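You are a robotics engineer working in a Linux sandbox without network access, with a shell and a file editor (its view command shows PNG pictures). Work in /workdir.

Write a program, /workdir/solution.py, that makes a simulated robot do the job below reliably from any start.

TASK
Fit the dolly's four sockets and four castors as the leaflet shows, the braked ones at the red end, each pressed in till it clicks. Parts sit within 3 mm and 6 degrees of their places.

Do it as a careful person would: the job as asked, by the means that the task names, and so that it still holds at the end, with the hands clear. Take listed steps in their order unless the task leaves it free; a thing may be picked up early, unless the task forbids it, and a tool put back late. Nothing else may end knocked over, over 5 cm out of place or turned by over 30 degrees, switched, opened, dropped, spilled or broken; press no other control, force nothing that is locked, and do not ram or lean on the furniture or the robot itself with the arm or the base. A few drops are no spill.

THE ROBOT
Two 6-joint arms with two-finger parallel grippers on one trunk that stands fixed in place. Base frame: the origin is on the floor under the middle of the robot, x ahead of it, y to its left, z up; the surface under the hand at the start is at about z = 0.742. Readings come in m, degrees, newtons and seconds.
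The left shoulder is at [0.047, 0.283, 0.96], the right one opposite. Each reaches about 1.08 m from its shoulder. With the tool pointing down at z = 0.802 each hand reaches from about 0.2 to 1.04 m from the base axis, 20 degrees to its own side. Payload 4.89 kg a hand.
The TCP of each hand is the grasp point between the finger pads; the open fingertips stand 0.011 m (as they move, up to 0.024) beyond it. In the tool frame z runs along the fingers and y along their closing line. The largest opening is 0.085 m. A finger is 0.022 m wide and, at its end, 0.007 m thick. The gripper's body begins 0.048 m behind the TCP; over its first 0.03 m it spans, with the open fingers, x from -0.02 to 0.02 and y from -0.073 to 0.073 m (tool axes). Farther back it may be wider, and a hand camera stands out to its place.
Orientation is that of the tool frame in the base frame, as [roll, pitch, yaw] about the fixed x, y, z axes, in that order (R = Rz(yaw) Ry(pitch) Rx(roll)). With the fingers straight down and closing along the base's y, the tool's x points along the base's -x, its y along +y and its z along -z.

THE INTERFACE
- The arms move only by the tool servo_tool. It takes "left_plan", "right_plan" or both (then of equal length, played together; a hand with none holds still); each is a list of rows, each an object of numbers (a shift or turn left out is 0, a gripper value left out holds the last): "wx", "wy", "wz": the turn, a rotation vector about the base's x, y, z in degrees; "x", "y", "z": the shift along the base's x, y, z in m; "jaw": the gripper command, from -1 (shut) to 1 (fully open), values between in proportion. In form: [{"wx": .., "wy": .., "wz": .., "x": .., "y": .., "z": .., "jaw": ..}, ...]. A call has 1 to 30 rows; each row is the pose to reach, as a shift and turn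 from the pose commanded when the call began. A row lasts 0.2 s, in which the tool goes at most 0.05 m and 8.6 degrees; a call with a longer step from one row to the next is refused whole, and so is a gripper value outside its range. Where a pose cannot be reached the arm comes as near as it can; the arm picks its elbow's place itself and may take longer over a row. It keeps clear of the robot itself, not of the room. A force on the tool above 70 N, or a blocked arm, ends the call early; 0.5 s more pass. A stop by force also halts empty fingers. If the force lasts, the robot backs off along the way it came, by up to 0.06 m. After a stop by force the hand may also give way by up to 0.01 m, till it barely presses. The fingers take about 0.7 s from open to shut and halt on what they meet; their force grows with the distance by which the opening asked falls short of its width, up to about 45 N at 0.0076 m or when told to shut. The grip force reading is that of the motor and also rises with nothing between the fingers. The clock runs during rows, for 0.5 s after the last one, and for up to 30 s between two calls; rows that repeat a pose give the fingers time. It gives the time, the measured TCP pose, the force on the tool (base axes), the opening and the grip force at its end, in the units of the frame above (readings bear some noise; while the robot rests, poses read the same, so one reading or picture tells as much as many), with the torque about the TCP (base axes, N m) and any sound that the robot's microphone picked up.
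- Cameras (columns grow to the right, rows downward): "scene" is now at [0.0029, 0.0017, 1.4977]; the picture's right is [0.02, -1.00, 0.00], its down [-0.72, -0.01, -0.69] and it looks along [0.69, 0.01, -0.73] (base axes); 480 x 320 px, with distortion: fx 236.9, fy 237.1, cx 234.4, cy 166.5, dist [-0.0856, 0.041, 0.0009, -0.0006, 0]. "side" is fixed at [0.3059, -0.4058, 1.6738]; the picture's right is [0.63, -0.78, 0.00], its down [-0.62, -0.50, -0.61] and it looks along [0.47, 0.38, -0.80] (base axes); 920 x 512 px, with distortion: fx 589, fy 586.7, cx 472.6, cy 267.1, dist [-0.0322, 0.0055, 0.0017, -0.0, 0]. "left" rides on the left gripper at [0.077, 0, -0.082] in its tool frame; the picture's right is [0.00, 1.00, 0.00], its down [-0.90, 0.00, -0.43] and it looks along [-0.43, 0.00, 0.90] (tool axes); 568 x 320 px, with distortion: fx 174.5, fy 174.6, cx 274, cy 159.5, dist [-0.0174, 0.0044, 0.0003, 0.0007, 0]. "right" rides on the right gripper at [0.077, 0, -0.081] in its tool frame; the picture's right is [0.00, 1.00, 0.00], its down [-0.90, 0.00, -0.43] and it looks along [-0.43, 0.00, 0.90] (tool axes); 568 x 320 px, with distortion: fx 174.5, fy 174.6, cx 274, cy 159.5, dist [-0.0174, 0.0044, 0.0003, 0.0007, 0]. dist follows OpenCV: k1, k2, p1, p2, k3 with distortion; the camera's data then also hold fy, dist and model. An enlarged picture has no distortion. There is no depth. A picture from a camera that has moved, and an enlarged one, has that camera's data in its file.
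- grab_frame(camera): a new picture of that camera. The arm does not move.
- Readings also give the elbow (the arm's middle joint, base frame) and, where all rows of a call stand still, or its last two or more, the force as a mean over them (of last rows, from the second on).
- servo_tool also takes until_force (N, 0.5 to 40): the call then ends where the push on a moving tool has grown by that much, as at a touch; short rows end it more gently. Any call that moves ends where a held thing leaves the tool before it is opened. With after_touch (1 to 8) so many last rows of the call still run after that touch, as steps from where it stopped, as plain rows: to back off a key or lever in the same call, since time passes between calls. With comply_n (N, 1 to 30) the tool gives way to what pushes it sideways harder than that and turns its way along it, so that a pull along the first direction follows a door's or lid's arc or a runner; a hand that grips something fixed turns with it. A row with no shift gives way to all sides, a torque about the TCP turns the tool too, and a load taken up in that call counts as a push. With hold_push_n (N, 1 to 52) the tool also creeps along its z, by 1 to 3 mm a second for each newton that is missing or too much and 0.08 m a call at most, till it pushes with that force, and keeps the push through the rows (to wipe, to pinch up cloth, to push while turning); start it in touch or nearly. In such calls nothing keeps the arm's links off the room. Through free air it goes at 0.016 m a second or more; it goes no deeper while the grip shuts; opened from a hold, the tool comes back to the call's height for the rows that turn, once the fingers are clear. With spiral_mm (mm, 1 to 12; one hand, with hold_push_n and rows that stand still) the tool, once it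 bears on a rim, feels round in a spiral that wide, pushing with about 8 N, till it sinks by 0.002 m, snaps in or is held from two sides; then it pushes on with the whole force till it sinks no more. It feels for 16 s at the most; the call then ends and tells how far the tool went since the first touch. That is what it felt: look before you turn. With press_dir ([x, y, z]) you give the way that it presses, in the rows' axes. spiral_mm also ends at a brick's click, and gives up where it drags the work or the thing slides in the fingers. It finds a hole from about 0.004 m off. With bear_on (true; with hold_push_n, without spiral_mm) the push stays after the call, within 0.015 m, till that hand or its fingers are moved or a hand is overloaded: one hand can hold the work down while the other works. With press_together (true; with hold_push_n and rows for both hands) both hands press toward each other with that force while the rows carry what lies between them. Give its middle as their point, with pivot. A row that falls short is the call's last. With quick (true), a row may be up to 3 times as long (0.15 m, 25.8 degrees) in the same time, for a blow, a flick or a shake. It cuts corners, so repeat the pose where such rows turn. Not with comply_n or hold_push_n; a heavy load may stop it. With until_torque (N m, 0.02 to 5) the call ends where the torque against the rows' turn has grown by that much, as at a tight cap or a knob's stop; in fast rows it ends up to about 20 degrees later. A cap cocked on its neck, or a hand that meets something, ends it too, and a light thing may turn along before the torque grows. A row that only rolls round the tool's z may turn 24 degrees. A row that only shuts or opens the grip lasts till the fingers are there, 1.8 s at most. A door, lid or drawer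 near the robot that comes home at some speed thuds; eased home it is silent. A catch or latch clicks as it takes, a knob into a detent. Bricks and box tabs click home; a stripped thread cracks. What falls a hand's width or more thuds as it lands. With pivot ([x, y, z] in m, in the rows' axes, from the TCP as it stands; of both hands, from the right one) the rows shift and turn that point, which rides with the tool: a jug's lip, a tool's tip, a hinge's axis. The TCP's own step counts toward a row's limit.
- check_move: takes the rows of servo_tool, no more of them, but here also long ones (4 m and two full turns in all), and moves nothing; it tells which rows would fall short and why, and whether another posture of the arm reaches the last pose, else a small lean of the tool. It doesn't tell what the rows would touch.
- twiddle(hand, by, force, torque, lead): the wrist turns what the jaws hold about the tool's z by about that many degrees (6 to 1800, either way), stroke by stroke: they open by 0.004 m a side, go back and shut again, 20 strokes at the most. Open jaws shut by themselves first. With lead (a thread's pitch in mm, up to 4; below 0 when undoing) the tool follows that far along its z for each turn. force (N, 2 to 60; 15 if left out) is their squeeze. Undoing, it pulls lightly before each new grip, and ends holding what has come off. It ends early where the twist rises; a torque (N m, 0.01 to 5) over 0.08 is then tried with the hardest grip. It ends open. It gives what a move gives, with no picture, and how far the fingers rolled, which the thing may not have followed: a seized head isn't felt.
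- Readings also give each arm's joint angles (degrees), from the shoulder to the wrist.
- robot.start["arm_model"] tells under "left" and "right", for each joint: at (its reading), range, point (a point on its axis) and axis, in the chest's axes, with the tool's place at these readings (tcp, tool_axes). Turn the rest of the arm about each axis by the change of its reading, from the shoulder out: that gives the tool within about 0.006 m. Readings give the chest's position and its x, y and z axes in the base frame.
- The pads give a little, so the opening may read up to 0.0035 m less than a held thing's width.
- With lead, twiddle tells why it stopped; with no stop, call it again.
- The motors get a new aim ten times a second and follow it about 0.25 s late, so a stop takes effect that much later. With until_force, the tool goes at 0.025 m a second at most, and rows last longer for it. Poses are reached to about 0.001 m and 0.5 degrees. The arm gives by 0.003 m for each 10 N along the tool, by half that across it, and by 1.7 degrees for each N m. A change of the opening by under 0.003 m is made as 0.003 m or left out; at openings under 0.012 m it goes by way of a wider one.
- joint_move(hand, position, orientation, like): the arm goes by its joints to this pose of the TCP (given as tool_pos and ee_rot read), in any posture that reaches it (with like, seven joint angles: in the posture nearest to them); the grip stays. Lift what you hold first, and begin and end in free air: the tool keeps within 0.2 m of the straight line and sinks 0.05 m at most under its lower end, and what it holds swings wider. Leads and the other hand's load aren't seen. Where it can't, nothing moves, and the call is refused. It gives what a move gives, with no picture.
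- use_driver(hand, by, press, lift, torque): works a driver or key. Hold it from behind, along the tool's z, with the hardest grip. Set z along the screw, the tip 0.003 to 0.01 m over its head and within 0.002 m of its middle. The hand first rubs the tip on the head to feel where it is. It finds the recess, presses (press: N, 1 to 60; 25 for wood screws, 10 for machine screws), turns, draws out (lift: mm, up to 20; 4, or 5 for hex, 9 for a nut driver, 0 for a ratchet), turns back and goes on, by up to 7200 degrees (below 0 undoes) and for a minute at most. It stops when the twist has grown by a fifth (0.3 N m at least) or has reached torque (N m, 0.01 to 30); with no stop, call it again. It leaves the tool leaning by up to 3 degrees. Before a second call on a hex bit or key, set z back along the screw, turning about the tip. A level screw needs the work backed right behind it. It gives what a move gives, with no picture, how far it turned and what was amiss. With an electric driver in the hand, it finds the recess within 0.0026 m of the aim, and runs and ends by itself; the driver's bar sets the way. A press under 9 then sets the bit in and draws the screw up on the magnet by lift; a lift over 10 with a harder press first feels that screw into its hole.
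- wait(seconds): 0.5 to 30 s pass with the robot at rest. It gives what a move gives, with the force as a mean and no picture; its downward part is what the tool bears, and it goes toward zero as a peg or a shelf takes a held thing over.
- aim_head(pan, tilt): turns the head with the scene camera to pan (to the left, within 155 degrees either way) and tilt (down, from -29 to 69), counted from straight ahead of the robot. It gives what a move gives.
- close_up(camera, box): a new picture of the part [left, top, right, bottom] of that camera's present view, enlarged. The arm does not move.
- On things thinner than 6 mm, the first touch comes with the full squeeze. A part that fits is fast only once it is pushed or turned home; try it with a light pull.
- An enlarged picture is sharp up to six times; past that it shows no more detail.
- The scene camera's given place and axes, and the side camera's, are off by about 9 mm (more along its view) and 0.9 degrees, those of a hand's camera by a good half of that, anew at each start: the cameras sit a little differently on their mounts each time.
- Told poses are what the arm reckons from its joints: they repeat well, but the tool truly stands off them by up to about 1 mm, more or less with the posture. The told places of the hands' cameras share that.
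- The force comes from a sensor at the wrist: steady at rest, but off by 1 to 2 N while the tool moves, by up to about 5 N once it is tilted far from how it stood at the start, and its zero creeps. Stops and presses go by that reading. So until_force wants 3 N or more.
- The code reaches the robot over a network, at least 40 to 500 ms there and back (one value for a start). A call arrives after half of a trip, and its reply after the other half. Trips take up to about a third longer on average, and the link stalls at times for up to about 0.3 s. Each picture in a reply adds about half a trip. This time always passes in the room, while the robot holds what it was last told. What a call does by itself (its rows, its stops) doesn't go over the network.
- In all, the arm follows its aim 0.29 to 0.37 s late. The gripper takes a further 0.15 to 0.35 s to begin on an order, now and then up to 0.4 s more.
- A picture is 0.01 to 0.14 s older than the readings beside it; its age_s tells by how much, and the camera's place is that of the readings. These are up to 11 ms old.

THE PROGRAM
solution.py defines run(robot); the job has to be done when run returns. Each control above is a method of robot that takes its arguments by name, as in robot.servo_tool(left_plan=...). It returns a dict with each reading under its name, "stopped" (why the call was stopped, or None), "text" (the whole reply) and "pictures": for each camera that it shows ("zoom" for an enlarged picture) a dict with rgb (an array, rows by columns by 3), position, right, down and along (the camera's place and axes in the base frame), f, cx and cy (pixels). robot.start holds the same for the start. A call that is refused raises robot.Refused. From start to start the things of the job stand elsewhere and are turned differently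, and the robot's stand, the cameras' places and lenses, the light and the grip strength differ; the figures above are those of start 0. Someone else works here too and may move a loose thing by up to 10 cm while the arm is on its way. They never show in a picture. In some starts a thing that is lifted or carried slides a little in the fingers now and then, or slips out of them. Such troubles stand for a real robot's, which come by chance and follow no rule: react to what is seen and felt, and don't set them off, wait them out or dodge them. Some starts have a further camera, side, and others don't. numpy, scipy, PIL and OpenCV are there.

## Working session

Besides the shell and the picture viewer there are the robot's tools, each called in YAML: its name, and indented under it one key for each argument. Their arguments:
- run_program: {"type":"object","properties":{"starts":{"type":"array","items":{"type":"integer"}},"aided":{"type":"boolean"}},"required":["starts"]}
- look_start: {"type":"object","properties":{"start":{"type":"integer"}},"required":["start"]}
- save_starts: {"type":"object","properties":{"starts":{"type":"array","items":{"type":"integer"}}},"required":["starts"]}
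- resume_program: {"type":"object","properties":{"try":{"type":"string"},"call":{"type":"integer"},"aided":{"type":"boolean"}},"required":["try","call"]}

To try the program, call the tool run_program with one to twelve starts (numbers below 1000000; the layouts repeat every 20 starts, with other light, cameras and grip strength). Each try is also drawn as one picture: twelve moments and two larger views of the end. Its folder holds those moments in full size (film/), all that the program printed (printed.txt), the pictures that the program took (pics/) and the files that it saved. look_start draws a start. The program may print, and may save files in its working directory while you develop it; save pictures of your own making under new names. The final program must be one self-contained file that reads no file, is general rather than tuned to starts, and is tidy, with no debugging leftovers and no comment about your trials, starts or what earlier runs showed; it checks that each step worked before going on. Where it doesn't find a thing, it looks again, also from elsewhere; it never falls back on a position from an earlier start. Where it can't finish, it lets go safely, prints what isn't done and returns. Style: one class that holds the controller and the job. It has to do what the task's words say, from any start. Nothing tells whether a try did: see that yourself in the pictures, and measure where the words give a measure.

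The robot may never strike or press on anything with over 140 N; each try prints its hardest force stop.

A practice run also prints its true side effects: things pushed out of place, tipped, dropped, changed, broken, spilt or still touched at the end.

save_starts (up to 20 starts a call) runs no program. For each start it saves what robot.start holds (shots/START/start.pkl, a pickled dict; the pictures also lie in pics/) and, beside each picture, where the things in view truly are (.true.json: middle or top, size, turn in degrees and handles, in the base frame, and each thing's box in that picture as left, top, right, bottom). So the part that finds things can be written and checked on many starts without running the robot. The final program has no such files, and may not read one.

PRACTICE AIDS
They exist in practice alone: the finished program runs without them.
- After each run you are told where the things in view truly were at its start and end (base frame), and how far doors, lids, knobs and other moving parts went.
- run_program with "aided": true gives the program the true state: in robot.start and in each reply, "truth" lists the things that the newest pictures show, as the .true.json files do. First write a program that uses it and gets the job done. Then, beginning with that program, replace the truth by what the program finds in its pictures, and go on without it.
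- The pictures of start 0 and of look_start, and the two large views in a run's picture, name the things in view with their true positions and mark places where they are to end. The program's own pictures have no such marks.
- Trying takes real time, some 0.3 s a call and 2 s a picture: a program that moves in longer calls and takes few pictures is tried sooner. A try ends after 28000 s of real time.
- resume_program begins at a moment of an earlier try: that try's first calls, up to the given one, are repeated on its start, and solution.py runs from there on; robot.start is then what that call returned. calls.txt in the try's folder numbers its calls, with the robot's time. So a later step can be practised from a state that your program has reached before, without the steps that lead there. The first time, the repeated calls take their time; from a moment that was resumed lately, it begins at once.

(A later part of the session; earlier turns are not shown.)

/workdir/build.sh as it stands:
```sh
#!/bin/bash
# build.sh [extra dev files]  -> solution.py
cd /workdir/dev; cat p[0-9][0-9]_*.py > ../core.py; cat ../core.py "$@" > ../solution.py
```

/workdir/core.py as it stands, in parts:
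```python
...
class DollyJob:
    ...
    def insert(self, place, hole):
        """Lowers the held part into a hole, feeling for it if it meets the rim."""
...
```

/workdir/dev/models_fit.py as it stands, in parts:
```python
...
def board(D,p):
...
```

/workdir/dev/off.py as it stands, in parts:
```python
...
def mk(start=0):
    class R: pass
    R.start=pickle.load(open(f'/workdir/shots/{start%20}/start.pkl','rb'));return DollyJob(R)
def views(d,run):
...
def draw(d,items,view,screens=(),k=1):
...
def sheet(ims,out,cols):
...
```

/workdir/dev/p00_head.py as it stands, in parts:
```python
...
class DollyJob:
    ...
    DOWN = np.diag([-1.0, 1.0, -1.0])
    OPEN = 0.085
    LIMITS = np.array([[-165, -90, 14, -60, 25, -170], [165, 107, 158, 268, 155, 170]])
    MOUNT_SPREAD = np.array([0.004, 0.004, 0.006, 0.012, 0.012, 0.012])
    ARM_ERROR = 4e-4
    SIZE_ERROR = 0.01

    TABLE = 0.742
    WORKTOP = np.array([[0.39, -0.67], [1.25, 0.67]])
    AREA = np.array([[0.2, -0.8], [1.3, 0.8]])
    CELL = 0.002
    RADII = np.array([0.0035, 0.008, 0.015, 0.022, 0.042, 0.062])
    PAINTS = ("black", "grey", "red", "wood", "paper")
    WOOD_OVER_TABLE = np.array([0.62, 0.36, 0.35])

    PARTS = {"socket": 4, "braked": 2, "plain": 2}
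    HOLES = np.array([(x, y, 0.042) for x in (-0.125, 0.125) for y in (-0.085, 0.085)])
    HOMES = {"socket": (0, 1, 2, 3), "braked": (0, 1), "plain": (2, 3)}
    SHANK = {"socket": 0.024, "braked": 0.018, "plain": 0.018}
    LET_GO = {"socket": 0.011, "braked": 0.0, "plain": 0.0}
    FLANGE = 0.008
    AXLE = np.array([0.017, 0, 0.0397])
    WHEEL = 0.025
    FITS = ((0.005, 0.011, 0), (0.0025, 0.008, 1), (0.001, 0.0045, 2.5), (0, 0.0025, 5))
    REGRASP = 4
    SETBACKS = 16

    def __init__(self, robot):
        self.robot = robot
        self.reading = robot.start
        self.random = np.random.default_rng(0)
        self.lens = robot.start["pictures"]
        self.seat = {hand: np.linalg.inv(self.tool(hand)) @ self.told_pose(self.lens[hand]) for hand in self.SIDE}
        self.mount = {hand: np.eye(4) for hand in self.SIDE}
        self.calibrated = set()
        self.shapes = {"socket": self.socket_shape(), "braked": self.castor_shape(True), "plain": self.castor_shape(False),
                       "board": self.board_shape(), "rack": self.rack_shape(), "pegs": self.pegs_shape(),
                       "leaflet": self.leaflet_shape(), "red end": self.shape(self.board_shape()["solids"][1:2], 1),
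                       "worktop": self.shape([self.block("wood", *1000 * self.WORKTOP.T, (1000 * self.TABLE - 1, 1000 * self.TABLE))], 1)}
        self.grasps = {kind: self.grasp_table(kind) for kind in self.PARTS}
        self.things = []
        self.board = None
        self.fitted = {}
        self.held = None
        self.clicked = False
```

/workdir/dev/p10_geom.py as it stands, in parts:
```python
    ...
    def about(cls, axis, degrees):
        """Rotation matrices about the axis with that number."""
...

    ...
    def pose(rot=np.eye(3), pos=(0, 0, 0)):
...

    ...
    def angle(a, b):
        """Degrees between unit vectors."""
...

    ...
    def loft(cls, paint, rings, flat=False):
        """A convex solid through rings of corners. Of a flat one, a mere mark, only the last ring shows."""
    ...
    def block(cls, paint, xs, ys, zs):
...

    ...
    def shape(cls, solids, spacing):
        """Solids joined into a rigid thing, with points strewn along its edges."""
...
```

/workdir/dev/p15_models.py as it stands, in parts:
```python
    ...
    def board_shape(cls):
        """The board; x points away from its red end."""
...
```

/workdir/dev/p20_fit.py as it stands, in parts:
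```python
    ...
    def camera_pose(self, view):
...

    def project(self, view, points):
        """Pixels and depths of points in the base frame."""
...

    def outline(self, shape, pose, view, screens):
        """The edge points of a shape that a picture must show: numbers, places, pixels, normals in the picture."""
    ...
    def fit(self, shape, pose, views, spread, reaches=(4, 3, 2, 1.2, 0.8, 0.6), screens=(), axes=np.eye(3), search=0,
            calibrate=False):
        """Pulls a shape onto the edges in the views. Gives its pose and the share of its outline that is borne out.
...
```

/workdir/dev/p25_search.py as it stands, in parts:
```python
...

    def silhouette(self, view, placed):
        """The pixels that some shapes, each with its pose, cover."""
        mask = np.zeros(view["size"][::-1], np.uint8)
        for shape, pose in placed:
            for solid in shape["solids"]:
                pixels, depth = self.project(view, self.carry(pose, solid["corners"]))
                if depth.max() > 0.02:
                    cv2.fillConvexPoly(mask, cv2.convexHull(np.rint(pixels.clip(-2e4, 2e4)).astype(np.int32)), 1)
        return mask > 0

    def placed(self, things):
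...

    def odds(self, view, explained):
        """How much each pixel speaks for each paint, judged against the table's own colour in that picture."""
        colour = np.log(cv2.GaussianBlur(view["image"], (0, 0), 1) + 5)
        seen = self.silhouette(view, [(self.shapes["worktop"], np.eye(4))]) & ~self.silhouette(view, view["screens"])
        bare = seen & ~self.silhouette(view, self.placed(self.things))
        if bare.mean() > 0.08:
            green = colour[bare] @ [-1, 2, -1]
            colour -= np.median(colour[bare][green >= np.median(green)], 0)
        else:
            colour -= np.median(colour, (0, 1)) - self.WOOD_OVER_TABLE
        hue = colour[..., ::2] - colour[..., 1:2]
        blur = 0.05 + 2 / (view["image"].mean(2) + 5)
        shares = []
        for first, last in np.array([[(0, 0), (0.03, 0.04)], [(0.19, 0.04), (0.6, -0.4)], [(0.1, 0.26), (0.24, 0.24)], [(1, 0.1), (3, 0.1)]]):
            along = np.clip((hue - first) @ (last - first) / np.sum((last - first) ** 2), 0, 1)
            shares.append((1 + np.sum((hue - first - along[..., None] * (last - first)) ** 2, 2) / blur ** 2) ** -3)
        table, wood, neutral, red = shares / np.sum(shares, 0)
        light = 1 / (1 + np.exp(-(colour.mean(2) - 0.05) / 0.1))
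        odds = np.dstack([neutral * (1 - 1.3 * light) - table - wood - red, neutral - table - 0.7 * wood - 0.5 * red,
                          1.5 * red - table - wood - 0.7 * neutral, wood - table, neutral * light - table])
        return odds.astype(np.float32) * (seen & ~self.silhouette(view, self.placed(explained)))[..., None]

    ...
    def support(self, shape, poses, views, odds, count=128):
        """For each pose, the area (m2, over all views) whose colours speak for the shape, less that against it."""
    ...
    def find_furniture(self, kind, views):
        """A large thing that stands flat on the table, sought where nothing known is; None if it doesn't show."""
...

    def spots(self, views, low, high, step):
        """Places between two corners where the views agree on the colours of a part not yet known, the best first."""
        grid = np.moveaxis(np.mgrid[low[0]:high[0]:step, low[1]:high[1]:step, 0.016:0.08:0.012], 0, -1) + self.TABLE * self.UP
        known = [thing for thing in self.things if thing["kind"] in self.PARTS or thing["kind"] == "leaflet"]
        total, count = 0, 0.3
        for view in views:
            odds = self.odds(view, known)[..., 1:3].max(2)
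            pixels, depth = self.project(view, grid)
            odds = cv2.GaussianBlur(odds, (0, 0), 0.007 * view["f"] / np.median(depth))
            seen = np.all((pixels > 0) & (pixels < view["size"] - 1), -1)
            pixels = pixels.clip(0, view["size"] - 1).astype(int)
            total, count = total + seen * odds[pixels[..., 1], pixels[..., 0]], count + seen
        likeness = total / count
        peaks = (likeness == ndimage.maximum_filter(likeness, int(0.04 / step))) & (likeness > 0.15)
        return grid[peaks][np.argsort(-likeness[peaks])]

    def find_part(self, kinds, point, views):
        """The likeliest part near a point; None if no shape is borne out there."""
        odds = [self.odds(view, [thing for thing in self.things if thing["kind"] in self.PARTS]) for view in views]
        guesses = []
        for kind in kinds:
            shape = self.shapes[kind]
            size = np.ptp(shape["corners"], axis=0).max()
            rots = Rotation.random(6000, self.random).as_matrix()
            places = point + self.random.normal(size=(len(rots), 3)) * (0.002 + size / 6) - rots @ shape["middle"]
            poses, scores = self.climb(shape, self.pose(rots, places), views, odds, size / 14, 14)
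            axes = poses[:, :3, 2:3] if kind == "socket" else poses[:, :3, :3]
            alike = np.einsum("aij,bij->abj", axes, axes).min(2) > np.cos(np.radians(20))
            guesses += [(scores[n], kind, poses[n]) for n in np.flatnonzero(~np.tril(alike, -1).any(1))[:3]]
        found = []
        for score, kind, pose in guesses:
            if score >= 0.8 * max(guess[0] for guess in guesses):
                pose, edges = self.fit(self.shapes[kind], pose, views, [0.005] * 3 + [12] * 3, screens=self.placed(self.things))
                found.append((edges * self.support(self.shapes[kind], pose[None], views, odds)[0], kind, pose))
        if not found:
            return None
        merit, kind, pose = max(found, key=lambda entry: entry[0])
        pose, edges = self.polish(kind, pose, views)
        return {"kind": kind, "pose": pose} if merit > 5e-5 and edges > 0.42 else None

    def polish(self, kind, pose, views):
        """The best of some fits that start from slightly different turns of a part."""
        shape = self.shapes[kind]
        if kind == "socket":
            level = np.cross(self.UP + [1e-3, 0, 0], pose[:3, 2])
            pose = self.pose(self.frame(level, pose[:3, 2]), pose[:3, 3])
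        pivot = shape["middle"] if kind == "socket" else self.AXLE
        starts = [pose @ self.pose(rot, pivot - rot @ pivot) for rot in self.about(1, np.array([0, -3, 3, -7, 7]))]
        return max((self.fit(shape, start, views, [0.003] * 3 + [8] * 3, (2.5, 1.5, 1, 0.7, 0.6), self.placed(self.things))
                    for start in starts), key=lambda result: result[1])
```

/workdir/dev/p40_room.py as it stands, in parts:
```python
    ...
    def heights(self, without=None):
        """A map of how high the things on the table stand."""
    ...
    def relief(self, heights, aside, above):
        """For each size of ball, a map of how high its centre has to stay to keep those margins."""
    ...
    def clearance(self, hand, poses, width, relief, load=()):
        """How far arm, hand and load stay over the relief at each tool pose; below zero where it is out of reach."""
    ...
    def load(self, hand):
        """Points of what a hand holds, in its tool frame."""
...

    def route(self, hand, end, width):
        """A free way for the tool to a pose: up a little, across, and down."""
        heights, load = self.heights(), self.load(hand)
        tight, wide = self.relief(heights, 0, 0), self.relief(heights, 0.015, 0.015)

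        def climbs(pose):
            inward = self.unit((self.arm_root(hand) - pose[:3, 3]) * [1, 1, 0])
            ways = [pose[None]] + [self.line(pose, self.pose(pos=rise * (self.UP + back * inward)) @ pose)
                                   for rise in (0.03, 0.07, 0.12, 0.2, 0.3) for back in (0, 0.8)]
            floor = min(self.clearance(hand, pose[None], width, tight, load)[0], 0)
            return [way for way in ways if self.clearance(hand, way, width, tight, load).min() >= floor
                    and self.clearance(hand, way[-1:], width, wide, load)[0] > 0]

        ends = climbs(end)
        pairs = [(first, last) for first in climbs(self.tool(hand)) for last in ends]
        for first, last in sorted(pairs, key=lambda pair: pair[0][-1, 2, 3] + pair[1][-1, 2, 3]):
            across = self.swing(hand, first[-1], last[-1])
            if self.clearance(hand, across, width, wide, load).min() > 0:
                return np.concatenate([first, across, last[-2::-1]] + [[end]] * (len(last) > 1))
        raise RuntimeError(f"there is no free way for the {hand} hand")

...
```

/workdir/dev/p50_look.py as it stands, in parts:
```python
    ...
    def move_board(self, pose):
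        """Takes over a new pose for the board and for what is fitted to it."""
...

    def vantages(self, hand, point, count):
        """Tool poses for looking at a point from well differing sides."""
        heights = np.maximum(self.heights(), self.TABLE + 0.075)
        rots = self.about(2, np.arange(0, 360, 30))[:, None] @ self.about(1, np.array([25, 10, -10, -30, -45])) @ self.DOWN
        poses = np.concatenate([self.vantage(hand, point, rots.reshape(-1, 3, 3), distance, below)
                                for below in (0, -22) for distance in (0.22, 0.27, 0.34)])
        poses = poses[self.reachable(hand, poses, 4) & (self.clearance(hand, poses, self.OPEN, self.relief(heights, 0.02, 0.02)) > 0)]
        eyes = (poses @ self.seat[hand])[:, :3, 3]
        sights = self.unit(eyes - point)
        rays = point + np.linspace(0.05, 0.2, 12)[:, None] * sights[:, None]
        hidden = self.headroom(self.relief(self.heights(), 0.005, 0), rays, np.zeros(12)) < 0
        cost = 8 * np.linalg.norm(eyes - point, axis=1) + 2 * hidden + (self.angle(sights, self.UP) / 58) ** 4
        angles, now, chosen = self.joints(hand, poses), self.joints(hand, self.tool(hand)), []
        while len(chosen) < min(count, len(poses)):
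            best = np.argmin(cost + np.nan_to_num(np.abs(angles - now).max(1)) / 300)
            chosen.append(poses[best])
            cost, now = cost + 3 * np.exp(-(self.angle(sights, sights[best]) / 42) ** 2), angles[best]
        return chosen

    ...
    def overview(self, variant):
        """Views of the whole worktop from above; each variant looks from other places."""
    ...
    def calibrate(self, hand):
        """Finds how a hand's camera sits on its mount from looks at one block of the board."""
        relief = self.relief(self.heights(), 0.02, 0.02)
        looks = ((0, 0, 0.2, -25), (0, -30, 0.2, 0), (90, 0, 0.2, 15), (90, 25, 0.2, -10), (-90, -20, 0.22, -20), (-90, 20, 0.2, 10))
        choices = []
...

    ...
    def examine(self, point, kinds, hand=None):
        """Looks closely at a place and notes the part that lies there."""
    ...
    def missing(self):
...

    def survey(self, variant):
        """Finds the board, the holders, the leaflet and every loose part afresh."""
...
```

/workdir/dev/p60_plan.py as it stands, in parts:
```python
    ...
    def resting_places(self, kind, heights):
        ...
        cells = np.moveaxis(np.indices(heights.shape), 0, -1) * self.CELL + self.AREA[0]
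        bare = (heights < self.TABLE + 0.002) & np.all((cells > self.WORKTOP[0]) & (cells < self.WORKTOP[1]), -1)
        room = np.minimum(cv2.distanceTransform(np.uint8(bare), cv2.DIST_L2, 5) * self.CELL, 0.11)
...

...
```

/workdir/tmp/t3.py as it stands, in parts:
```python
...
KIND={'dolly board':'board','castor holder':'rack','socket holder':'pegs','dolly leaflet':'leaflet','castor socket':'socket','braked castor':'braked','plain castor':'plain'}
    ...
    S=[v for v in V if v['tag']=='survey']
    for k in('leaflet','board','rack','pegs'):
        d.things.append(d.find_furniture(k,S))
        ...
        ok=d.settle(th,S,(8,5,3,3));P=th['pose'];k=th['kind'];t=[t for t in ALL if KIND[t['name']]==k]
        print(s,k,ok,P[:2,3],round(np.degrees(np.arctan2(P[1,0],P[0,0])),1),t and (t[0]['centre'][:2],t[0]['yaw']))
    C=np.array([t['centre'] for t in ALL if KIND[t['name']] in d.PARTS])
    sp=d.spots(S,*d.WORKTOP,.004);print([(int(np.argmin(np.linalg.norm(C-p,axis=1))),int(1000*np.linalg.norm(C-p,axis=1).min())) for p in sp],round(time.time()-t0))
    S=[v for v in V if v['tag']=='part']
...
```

View /workdir/tmp/a.png

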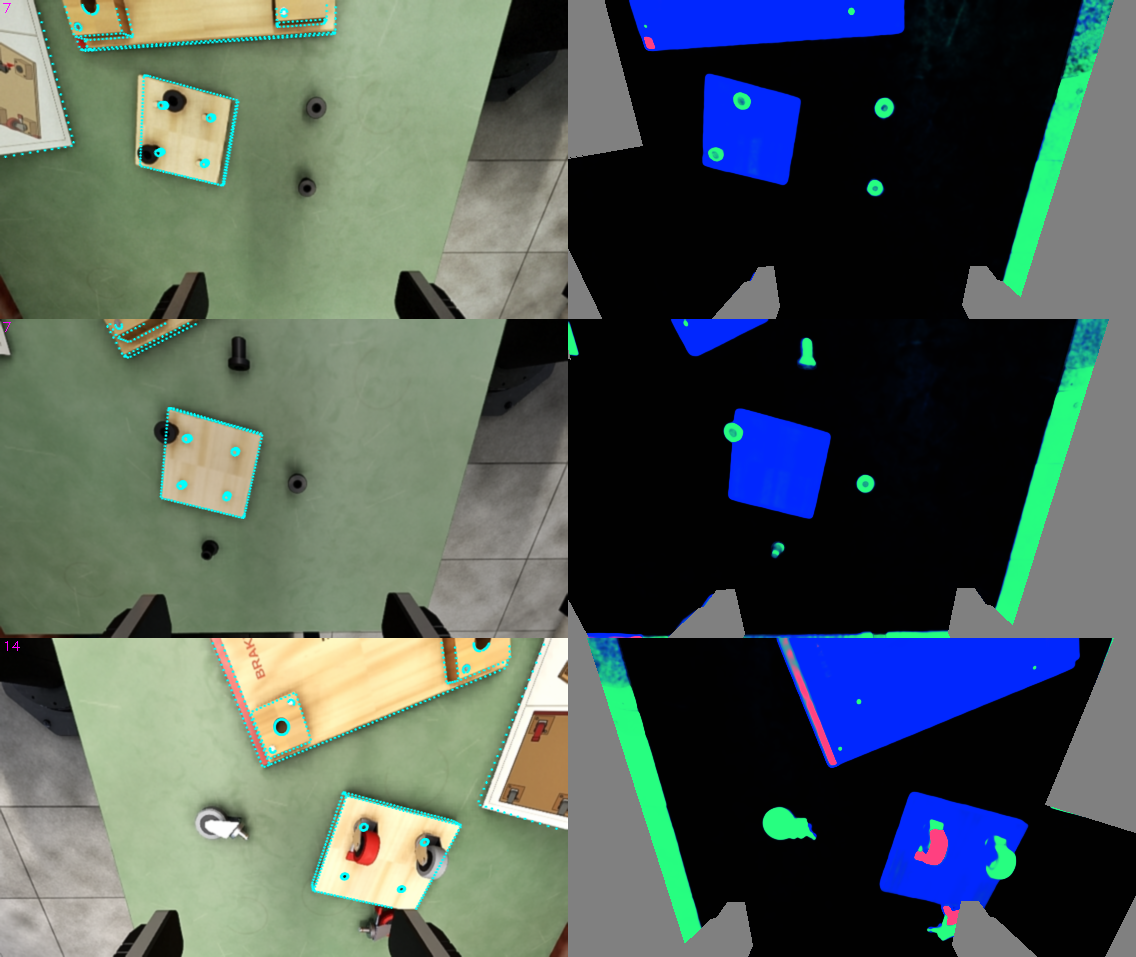

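```bash
cd /workdir && python3 - <<'EOF'
s=open('dev/p25_search.py').read()
s=s.replace('''[(self.shapes["worktop"], np.eye(4))]''','''[(self.worktop, np.eye(4))]''')
s=s.replace('''1.5 * red - table - wood - 0.7 * neutral, wood - table, neutral * light - table])''','''1.5 * red - table - wood - 0.7 * neutral, wood - table, neutral * light - table, table])''')
a=s.index('    def spots'); b=s.index('    def find_part')
s=s[:a]+'''    def sample(self, view, picture, points):
        """A picture's values at points, zero outside it, and which points it shows."""
        pixels = self.project(view, points)[0] + 0.5
        shown = np.all((pixels > 0) & (pixels < view["size"]), -1)
        pixels = pixels.clip(0, view["size"] - 1).astype(int)
        return shown * picture[pixels[..., 1], pixels[..., 0]], shown

    def slab(self, outline):
        """The table's top as a shape, from its outline."""
        return self.shape([self.loft("green", [1000 * np.c_[outline, np.full(len(outline), self.TABLE - dz)] for dz in (0.001, 0)])], 1)

    def find_worktop(self, views):
        """The table's top, as the hull of its colour in the views."""
        self.worktop = self.slab(cv2.boxPoints((self.AREA.mean(0), self.AREA[1] - self.AREA[0], 0)))
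        grid = np.moveaxis(np.mgrid[self.AREA[0, 0]:self.AREA[1, 0]:0.005, self.AREA[0, 1]:self.AREA[1, 1]:0.005, self.TABLE:1], 0, -1)[:, :, 0]
        green = np.max([self.sample(view, self.odds(view, [])[..., self.PAINTS.index("green")], grid)[0] for view in views], 0)
        patches = ndimage.label(ndimage.binary_opening(green > 0.7, iterations=3))[0]
        largest = patches == 1 + np.argmax(np.bincount(patches.ravel(), minlength=2)[1:])
        if largest.mean() > 0.1:
            self.worktop = self.slab(cv2.approxPolyDP(cv2.convexHull(np.float32(grid[largest, :2])), 0.006, True)[:, 0])

    def on_worktop(self, places):
        """How far places lie inside the table's edge."""
        sides = self.worktop["planes"][2:]
        return -(places[..., :2] @ sides[:, :2].T + sides[:, 3]).max(-1)

    def spots(self, views, low, high, step):
        """Places between two corners where the views agree on the colours of a part not yet known, the best first."""
        grid = np.moveaxis(np.mgrid[low[0]:high[0]:step, low[1]:high[1]:step, 0.014:0.08:0.009], 0, -1) + self.TABLE * self.UP
        known = [thing for thing in self.things if thing["kind"] in self.PARTS or thing["kind"] == "leaflet"]
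        total, count = 0, 0.4
        for view in views:
            pitch = np.linalg.norm(self.camera_pose(view)[:3, 3] - grid.mean((0, 1, 2))) / view["f"]
            likeness = cv2.GaussianBlur(self.odds(view, known)[..., 1:3].max(2).clip(0, 1), (0, 0), 0.007 / pitch)
            likeness, shown = self.sample(view, np.sqrt(likeness), grid)
            total, count = total + likeness, count + shown
        likeness = total / count * (self.on_worktop(grid[:, :, :1]) > 0.012)
        peaks = (likeness == ndimage.maximum_filter(likeness, int(0.04 / step))) & (likeness > 0.3)
        return grid[peaks][np.argsort(-likeness[peaks])]

'''+s[b:]
s=s.replace('''pose, edges = self.polish(kind, pose, views)''','''pose, edges = self.polish(kind, pose, views, odds)''')
s=s.replace('''def polish(self, kind, pose, views):''','''def polish(self, kind, pose, views, odds):''')
s=s.replace('''                    for start in starts), key=lambda result: result[1])''','''                    for start in starts), key=lambda result: result[1] * self.support(shape, result[0][None], views, odds)[0] ** 0.5)''')
open('dev/p25_search.py','w').write(s)
s=open('dev/p00_head.py').read()
s=s.replace('''    WORKTOP = np.array([[0.39, -0.67], [1.25, 0.67]])
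''','').replace('"wood", "paper")','"wood", "paper", "green")').replace('[[0.2, -0.8], [1.3, 0.8]]','[[0.3, -0.8], [1.3, 0.8]]')
s=s.replace(''' self.shape(self.board_shape()["solids"][1:2], 1),
                       "worktop": self.shape([self.block("wood", *1000 * self.WORKTOP.T, (1000 * self.TABLE - 1, 1000 * self.TABLE))], 1)}''',''' self.shape(self.board_shape()["solids"][1:2], 1)}''')
s=s.replace('''        self.board = None
''','''        self.surveyed = False
        self.worktop = None
        self.board = None
''').replace('''    FLANGE =''','''    TALLEST = 0.09
    FLANGE =''')
open('dev/p00_head.py','w').write(s)
s=open('dev/p40_room.py').read()
s=s.replace('''        heights, load = self.heights(), self.load(hand)
''','''        heights, load = np.maximum(self.heights(), 0 if self.surveyed else self.TABLE + self.TALLEST), self.load(hand)
''')
open('dev/p40_room.py','w').write(s)
s=open('dev/p60_plan.py').read()
s=s.replace('''np.all((cells > self.WORKTOP[0]) & (cells < self.WORKTOP[1]), -1)''','''(self.on_worktop(cells) > 0.01)''')
open('dev/p60_plan.py','w').write(s)
s=open('dev/p50_look.py').read()
s=s.replace('self.TABLE + 0.075','self.TABLE + self.TALLEST').replace('''(self.clearance(hand, poses, self.OPEN, self.relief(heights, 0.02, 0.02)) > 0)''','''(self.clearance(hand, poses, self.OPEN, self.relief(heights, 0.02, 0.008)) > 0)''')
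s=s.replace('''        relief = self.relief(self.heights(), 0.02, 0.02)
        looks''','''        relief = self.relief(np.maximum(self.heights(), self.TABLE + self.TALLEST), 0.03, 0.008)
        looks''')
a=s.index('    def survey')
s=s[:a]+'''    def furnish(self, views):
        """Finds the table's edge and the large things on it."""
        before, self.things = self.things, []
        self.find_worktop(views)
        for kind in ("leaflet", "board", "rack", "pegs"):
            thing = self.find_furniture(kind, views)
            if thing is None and kind in ("leaflet", "board"):
                self.things = before
                raise RuntimeError(f"the {kind} was not found")
            self.things += [thing] if thing else []
        self.board = self.things[1]
        self.things += self.fitted.values()
        self.move_board(self.board["pose"])

    def survey(self, variant):
        """Finds the board, the holders, the leaflet and every loose part afresh."""
        self.surveyed = False
        views = self.overview(variant)
        self.furnish(views)
        for hand in sorted(self.SIDE.keys() - self.calibrated, reverse=True):
            self.calibrate(hand)
            if self.calibrated == self.SIDE.keys():
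                self.furnish(views)
        visited, side = [], 1
        while self.missing() and len(visited) < 16:
            spots = [spot for spot in self.spots(views, *self.AREA, 0.004)
                     if all(np.linalg.norm((spot - place)[:2]) > 0.02 for place in visited)]
            if not spots:
                break
            visited.append(next((spot for spot in spots[:8 - sum(thing["kind"] in self.PARTS for thing in self.things)]
                                 if spot[1] * side > 0), spots[0]))
            side = np.sign(visited[-1][1])
            self.examine(visited[-1], self.missing())
        self.surveyed = True

'''
open('dev/p50_look.py','w').write(s)
s=open('tmp/t3.py').read()
a=s.index("    for k in('leaflet'");b=s.index("        print(s,k,ok")
s=s[:a]+'''    d.furnish(S)
    for v in V: d.mount[v['camera']]=v['mount']
    d.furnish(S);print(d.worktop['corners'][:len(d.worktop['corners'])//2,:2].round(2).tolist())
    for th in d.things:
        ok='';P=th['pose'];k=th['kind'];t=[t for t in ALL if KIND[t['name']]==k]
'''+s[b:].replace('d.WORKTOP','d.AREA')
open('tmp/t3.py','w').write(s)
s=open('dev/off.py').read()
s=s.replace("R.start=pickle","R.Refused=KeyError;R.start=pickle")
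open('dev/off.py','w').write(s)
EOF
./build.sh; python3 tmp/t3.py 104 116 119 110 | grep -v "socket socket .* tilt 0 0"
```

```text
init 0.29912734031677246 {'socket': (106, 24, 4, 4), 'braked': (384, 1, 4, 4), 'plain': (480, 1, 4, 4)}
[[1.2, -0.64], [1.27, -0.58], [1.27, 0.59], [1.21, 0.64], [1.19, 0.64], [0.45, 0.64], [0.44, 0.63], [0.43, 0.09], [0.44, -0.63], [0.45, -0.64], [0.56, -0.65]]
104 leaflet  [1.1472 0.0373] -2.6 []
104 board  [ 0.8383 -0.0115] -176.7 ([0.837, -0.012], -177.0)
104 rack  [ 0.8636 -0.2783] -80.5 ([0.862, -0.28], -81.0)
104 pegs  [0.8822 0.2311] -104.3 ([0.882, 0.232], -104.0)
[(6, 18), (7, 12), (5, 14), (4, 15), (7, 308), (0, 321), (0, 7), (2, 16), (6, 201), (6, 168), (3, 3), (0, 223), (7, 160), (7, 182), (7, 197), (2, 122), (6, 100), (3, 127), (4, 109), (2, 244), (1, 10), (1, 49), (1, 29), (2, 238), (2, 154)] 9
  braked braked 18 tilt 90 90 [1.2 1.3 1.4] 2.1
  braked braked 15 tilt 90 90 [0.2 0.8 1.6] 1.8
  plain plain 11 tilt 87 87 [2.1 1.4 0.7] 1.7
  plain plain 15 tilt 92 92 [1.3 1.3 1.2] 1.9
init 0.21300125122070312 {'socket': (106, 24, 4, 4), 'braked': (384, 1, 4, 4), 'plain': (480, 1, 4, 4)}
[[1.26, 0.59], [1.13, 0.6], [0.45, 0.6], [0.44, 0.58], [0.43, 0.08], [0.43, -0.68], [0.44, -0.69], [1.09, -0.7], [1.22, -0.69], [1.24, -0.68], [1.27, -0.6], [1.27, -0.52], [1.27, 0.57]]
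116 leaflet  [ 1.1512 -0.094 ] -4.0 []
116 board  [ 0.8042 -0.0558] 21.2 ([0.804, -0.056], 21.0)
116 rack  [ 0.8856 -0.3786] -104.2 ([0.886, -0.38], -104.0)
116 pegs  [0.8253 0.2621] 74.8 ([0.825, 0.264], -105.0)
[(7, 17), (6, 30), (4, 21), (5, 15), (7, 272), (2, 5), (0, 16), (3, 11), (7, 195), (7, 178), (7, 184), (7, 195), (7, 219), (1, 6), (0, 245), (2, 236), (2, 207), (0, 305), (7, 296), (7, 246), (0, 274), (0, 294), (0, 302), (7, 212), (2, 322)] 9
  braked braked 15 tilt 3 3 [0.2 0.5 1.9] 1.9
  braked braked 15 tilt 90 91 [1.2 0.7 1.5] 1.6
  plain plain 21 tilt 0 19 [-1.  -4.2  1.7] 1.7
  plain plain 19 tilt 92 92 [-0.9  1.5  1. ] 1.9
  socket socket 3 tilt 180 180 [ 0.4 -0.6 -0.5] 1.7
  socket socket 3 tilt 78 78 [0.  0.4 0.5] 1.6
init 0.20181679725646973 {'socket': (106, 24, 4, 4), 'braked': (384, 1, 4, 4), 'plain': (480, 1, 4, 4)}
[[1.25, -0.54], [1.26, -0.52], [1.28, -0.33], [1.26, 0.58], [1.24, 0.73], [1.22, 0.74], [1.1, 0.75], [0.44, 0.74], [0.43, 0.73], [0.43, -0.54], [0.44, -0.55], [1.1, -0.55]]
119 leaflet  [1.1212 0.0651] 7.6 []
119 board  [0.7471 0.0923] -21.0 ([0.748, 0.093], -21.0)
119 rack  [ 0.8578 -0.2056] 88.0 ([0.857, -0.205], -92.0)
119 pegs  [0.894  0.3839] -73.3 ([0.896, 0.384], -74.0)
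[(4, 19), (5, 15), (7, 15), (6, 23), (0, 286), (0, 293), (7, 186), (3, 4), (2, 6), (0, 18), (2, 209), (1, 10), (7, 161), (7, 180), (7, 200), (2, 231), (6, 113), (0, 261), (2, 273), (4, 116), (4, 257), (6, 78), (6, 125), (6, 115)] 8
  braked braked 20 tilt 106 106 [-1.6 -0.9 -0.1] 1.9
  braked braked 16 tilt 90 91 [-1.5 -1.7  0.6] 1.7
  plain plain 16 tilt 92 92 [-0.3 -0.7  0.1] 1.9
  plain plain 13 tilt 92 92 [-0.8 -1.9  0.4] 2.0
init 0.21102380752563477 {'socket': (106, 24, 4, 4), 'braked': (384, 1, 4, 4), 'plain': (480, 1, 4, 4)}
[[1.11, 0.59], [0.98, 0.6], [0.31, 0.6], [0.3, 0.58], [0.3, -0.68], [0.31, -0.69], [0.45, -0.7], [1.01, -0.7], [1.11, -0.69], [1.12, -0.68], [1.12, 0.57]]
110 leaflet  [ 1.0337 -0.0247] -13.6 ([0.997, -0.017], -95.0)
110 board  [ 0.6641 -0.0387] 20.2 ([0.665, -0.039], 20.0)
110 rack  [ 0.7334 -0.3956] 69.6 ([0.735, -0.396], -110.0)
110 pegs  [0.6703 0.2331] 89.9 ([0.67, 0.235], -90.0)
[(3, 141), (6, 15), (5, 14), (4, 9), (3, 158), (3, 191), (5, 140), (7, 32), (4, 235), (0, 26), (7, 280), (7, 70), (5, 344), (1, 8), (2, 7), (4, 135), (3, 4), (7, 205), (7, 258), (5, 288), (5, 325), (0, 97), (6, 283), (6, 310), (1, 391), (7, 363), (5, 337), (7, 203), (2, 242), (0, 74), (3, 304), (3, 332), (3, 78), (2, 212), (7, 177), (4, 100), (0, 352), (0, 377), (5, 76), (2, 100), (7, 145), (2, 76), (2, 60), (3, 108), (7, 121)] 9
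  braked braked 12 tilt 90 91 [0.3 0.  0.8] 1.9
  braked braked 29 tilt 3 1 [-0.7 -0.9  2. ] 1.5
  plain plain 24 tilt 22 20 [-1. -2. -0.] 1.7
  plain plain 19 tilt 92 93 [0.7 0.2 1.1] 1.8
  socket socket 2 tilt 78 78 [ 0.3 -0.7 -0.3] 1.6
```

```bash
cd /workdir && python3 - <<'EOF'
s=open('dev/p25_search.py').read()
s=s.replace('''    def silhouette(self, view, placed):
        """The pixels that some shapes, each with its pose, cover."""''','''    def silhouette(self, view, placed, rim=0):
        """The pixels that some shapes, each with its pose, cover, and a rim of so many pixels."""''')
s=s.replace('''        return mask > 0
''','''        return cv2.dilate(mask, np.ones((2 * rim + 1, 2 * rim + 1), np.uint8)) > 0
''')
s=s.replace('~self.silhouette(view, view["screens"])','~self.silhouette(view, view["screens"], 6)')
s=s.replace('~self.silhouette(view, self.placed(explained)))','~self.silhouette(view, self.placed(explained), 3))')
s=s.replace('neutral * light - table, table])','neutral + 0.3 * wood - table, table])')
s=s.replace('''        total, count = 0, 0.4
''','''        known.append({"kind": "red end", "pose": self.board["pose"]})
        total, count = 0, 0.4
''')
s=s.replace('np.sqrt(likeness), grid)','np.sqrt(np.maximum(likeness - 0.05, 0)), grid)')
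open('dev/p25_search.py','w').write(s)
s=open('dev/p50_look.py').read()
s=s.replace('for kind in ("leaflet", "board", "rack", "pegs"):','for kind in ("board", "leaflet", "rack", "pegs"):').replace('self.things[1]','self.things[0]')
open('dev/p50_look.py','w').write(s)
EOF
./build.sh; python3 tmp/t3.py 104 116 119 110 | grep -E "leaflet|^\[\("; cat > tmp/t5.py <<'EOF'
import sys; sys.path.insert(0,'/workdir/dev')
from off import *
d=mk(116);V=views(d,'014_start116');S=[v for v in V if v['tag']=='survey']
for v in V: d.mount[v['camera']]=v['mount']
d.furnish(S)
vs=[v for v in V if v['tag']=='part' and v['part']['name']=='plain castor' and v['part']['tilt']==0];t=vs[0]['part'];c=np.array(t['centre']);sh=d.shapes['plain']
r=d.find_part(['plain'],c,vs);odds=[d.odds(v,[]) for v in vs]
R=d.about(2,t['yaw']);P=d.pose(R,c-R@sh['middle'])
for X in (r['pose'],P):
    Q,e=d.fit(sh,X,vs,[0.003] * 3 + [8] * 3, (2.5, 1.5, 1, 0.7, 0.6),d.placed(d.things));print(d.angle(Q[:3,2],d.UP),e,d.support(sh,Q[None],vs,odds))
sheet([draw(d,[(sh,X)],v)[20:300,170:400] for X in (r['pose'],Q) for v in vs],'tmp/a.png',3)
EOF
rm -f tmp/a.png; python3 tmp/t5.py
```

```text
104 leaflet  [1.1472 0.0373] -2.6 []
[(6, 18), (7, 12), (5, 10), (4, 15), (7, 308), (0, 321), (0, 7), (2, 16), (3, 3), (0, 223), (0, 302), (7, 258), (7, 184), (0, 277), (1, 49), (1, 29), (1, 10)] 9
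116 leaflet  [ 1.1512 -0.094 ] -4.0 []
[(7, 17), (6, 30), (4, 21), (5, 21), (7, 272), (2, 5), (0, 16), (3, 11), (7, 172), (7, 189), (1, 6), (7, 197), (7, 219), (0, 245), (0, 313), (0, 274), (0, 279), (0, 272), (7, 296), (0, 274), (7, 246), (0, 294)] 8
119 leaflet  [1.1212 0.0651] 7.6 []
[(4, 19), (5, 15), (7, 15), (6, 23), (0, 286), (0, 293), (7, 186), (3, 4), (0, 18), (2, 6), (1, 10), (7, 257), (7, 161), (2, 231), (0, 261), (2, 273), (7, 184), (6, 113), (4, 116), (7, 185), (7, 216), (6, 125), (6, 115)] 8
110 leaflet  [ 1.0135 -0.01  ] -10.6 ([0.997, -0.017], -95.0)
[(3, 133), (6, 15), (5, 14), (4, 9), (5, 138), (7, 32), (0, 26), (7, 280), (7, 70), (5, 344), (1, 8), (2, 7), (3, 4), (4, 134), (5, 275), (6, 283), (6, 310), (1, 391), (7, 21), (7, 363), (5, 337), (7, 203), (0, 76), (2, 242), (0, 352), (0, 377), (2, 80), (2, 73)] 9
0.3202067828151195 0.7265795881266489 [0.0038]
0.2382940239969332 0.7146577594499568 [0.0039]
```

View /workdir/tmp/a.png

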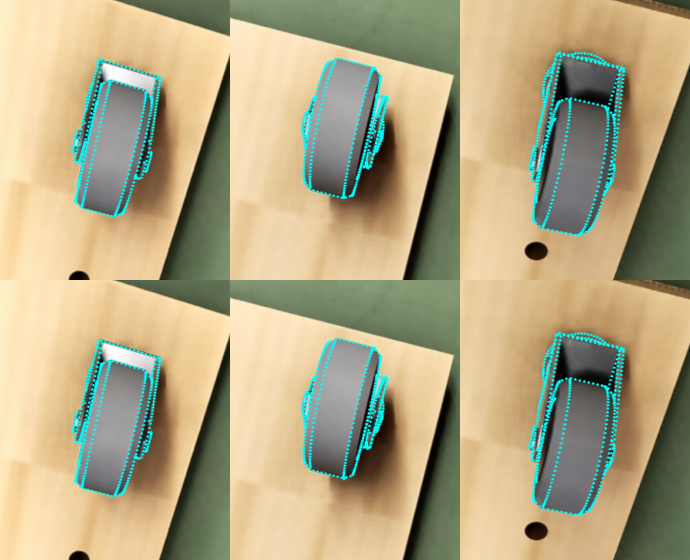

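```bash
cd /workdir; ls; ls dev dev/tmp 2>/dev/null | head -100; wc -l dev/p*.py; cat dev/build.sh
```

```text
build.sh
core.py
dev
mont.py
pics
runs
shots
solution.py
start0
summ.py
tmp
dev:
base.py
dbg.py
exp1.py
exp2.py
exp3.py
exp4.py
exp5.py
exp6.py
exp7.py
models_fit.py
off.py
p00_head.py
p10_geom.py
p15_models.py
p20_fit.py
p25_search.py
p30_arm.py
p40_room.py
p50_look.py
p60_plan.py
p70_job.py
shapefit.py
zz_run.py
   61 dev/p00_head.py
  127 dev/p10_geom.py
   84 dev/p15_models.py
  129 dev/p20_fit.py
  174 dev/p25_search.py
  120 dev/p30_arm.py
  108 dev/p40_room.py
  139 dev/p50_look.py
  132 dev/p60_plan.py
  230 dev/p70_job.py
 1304 totalcat: dev/build.sh: No such file or directory
```

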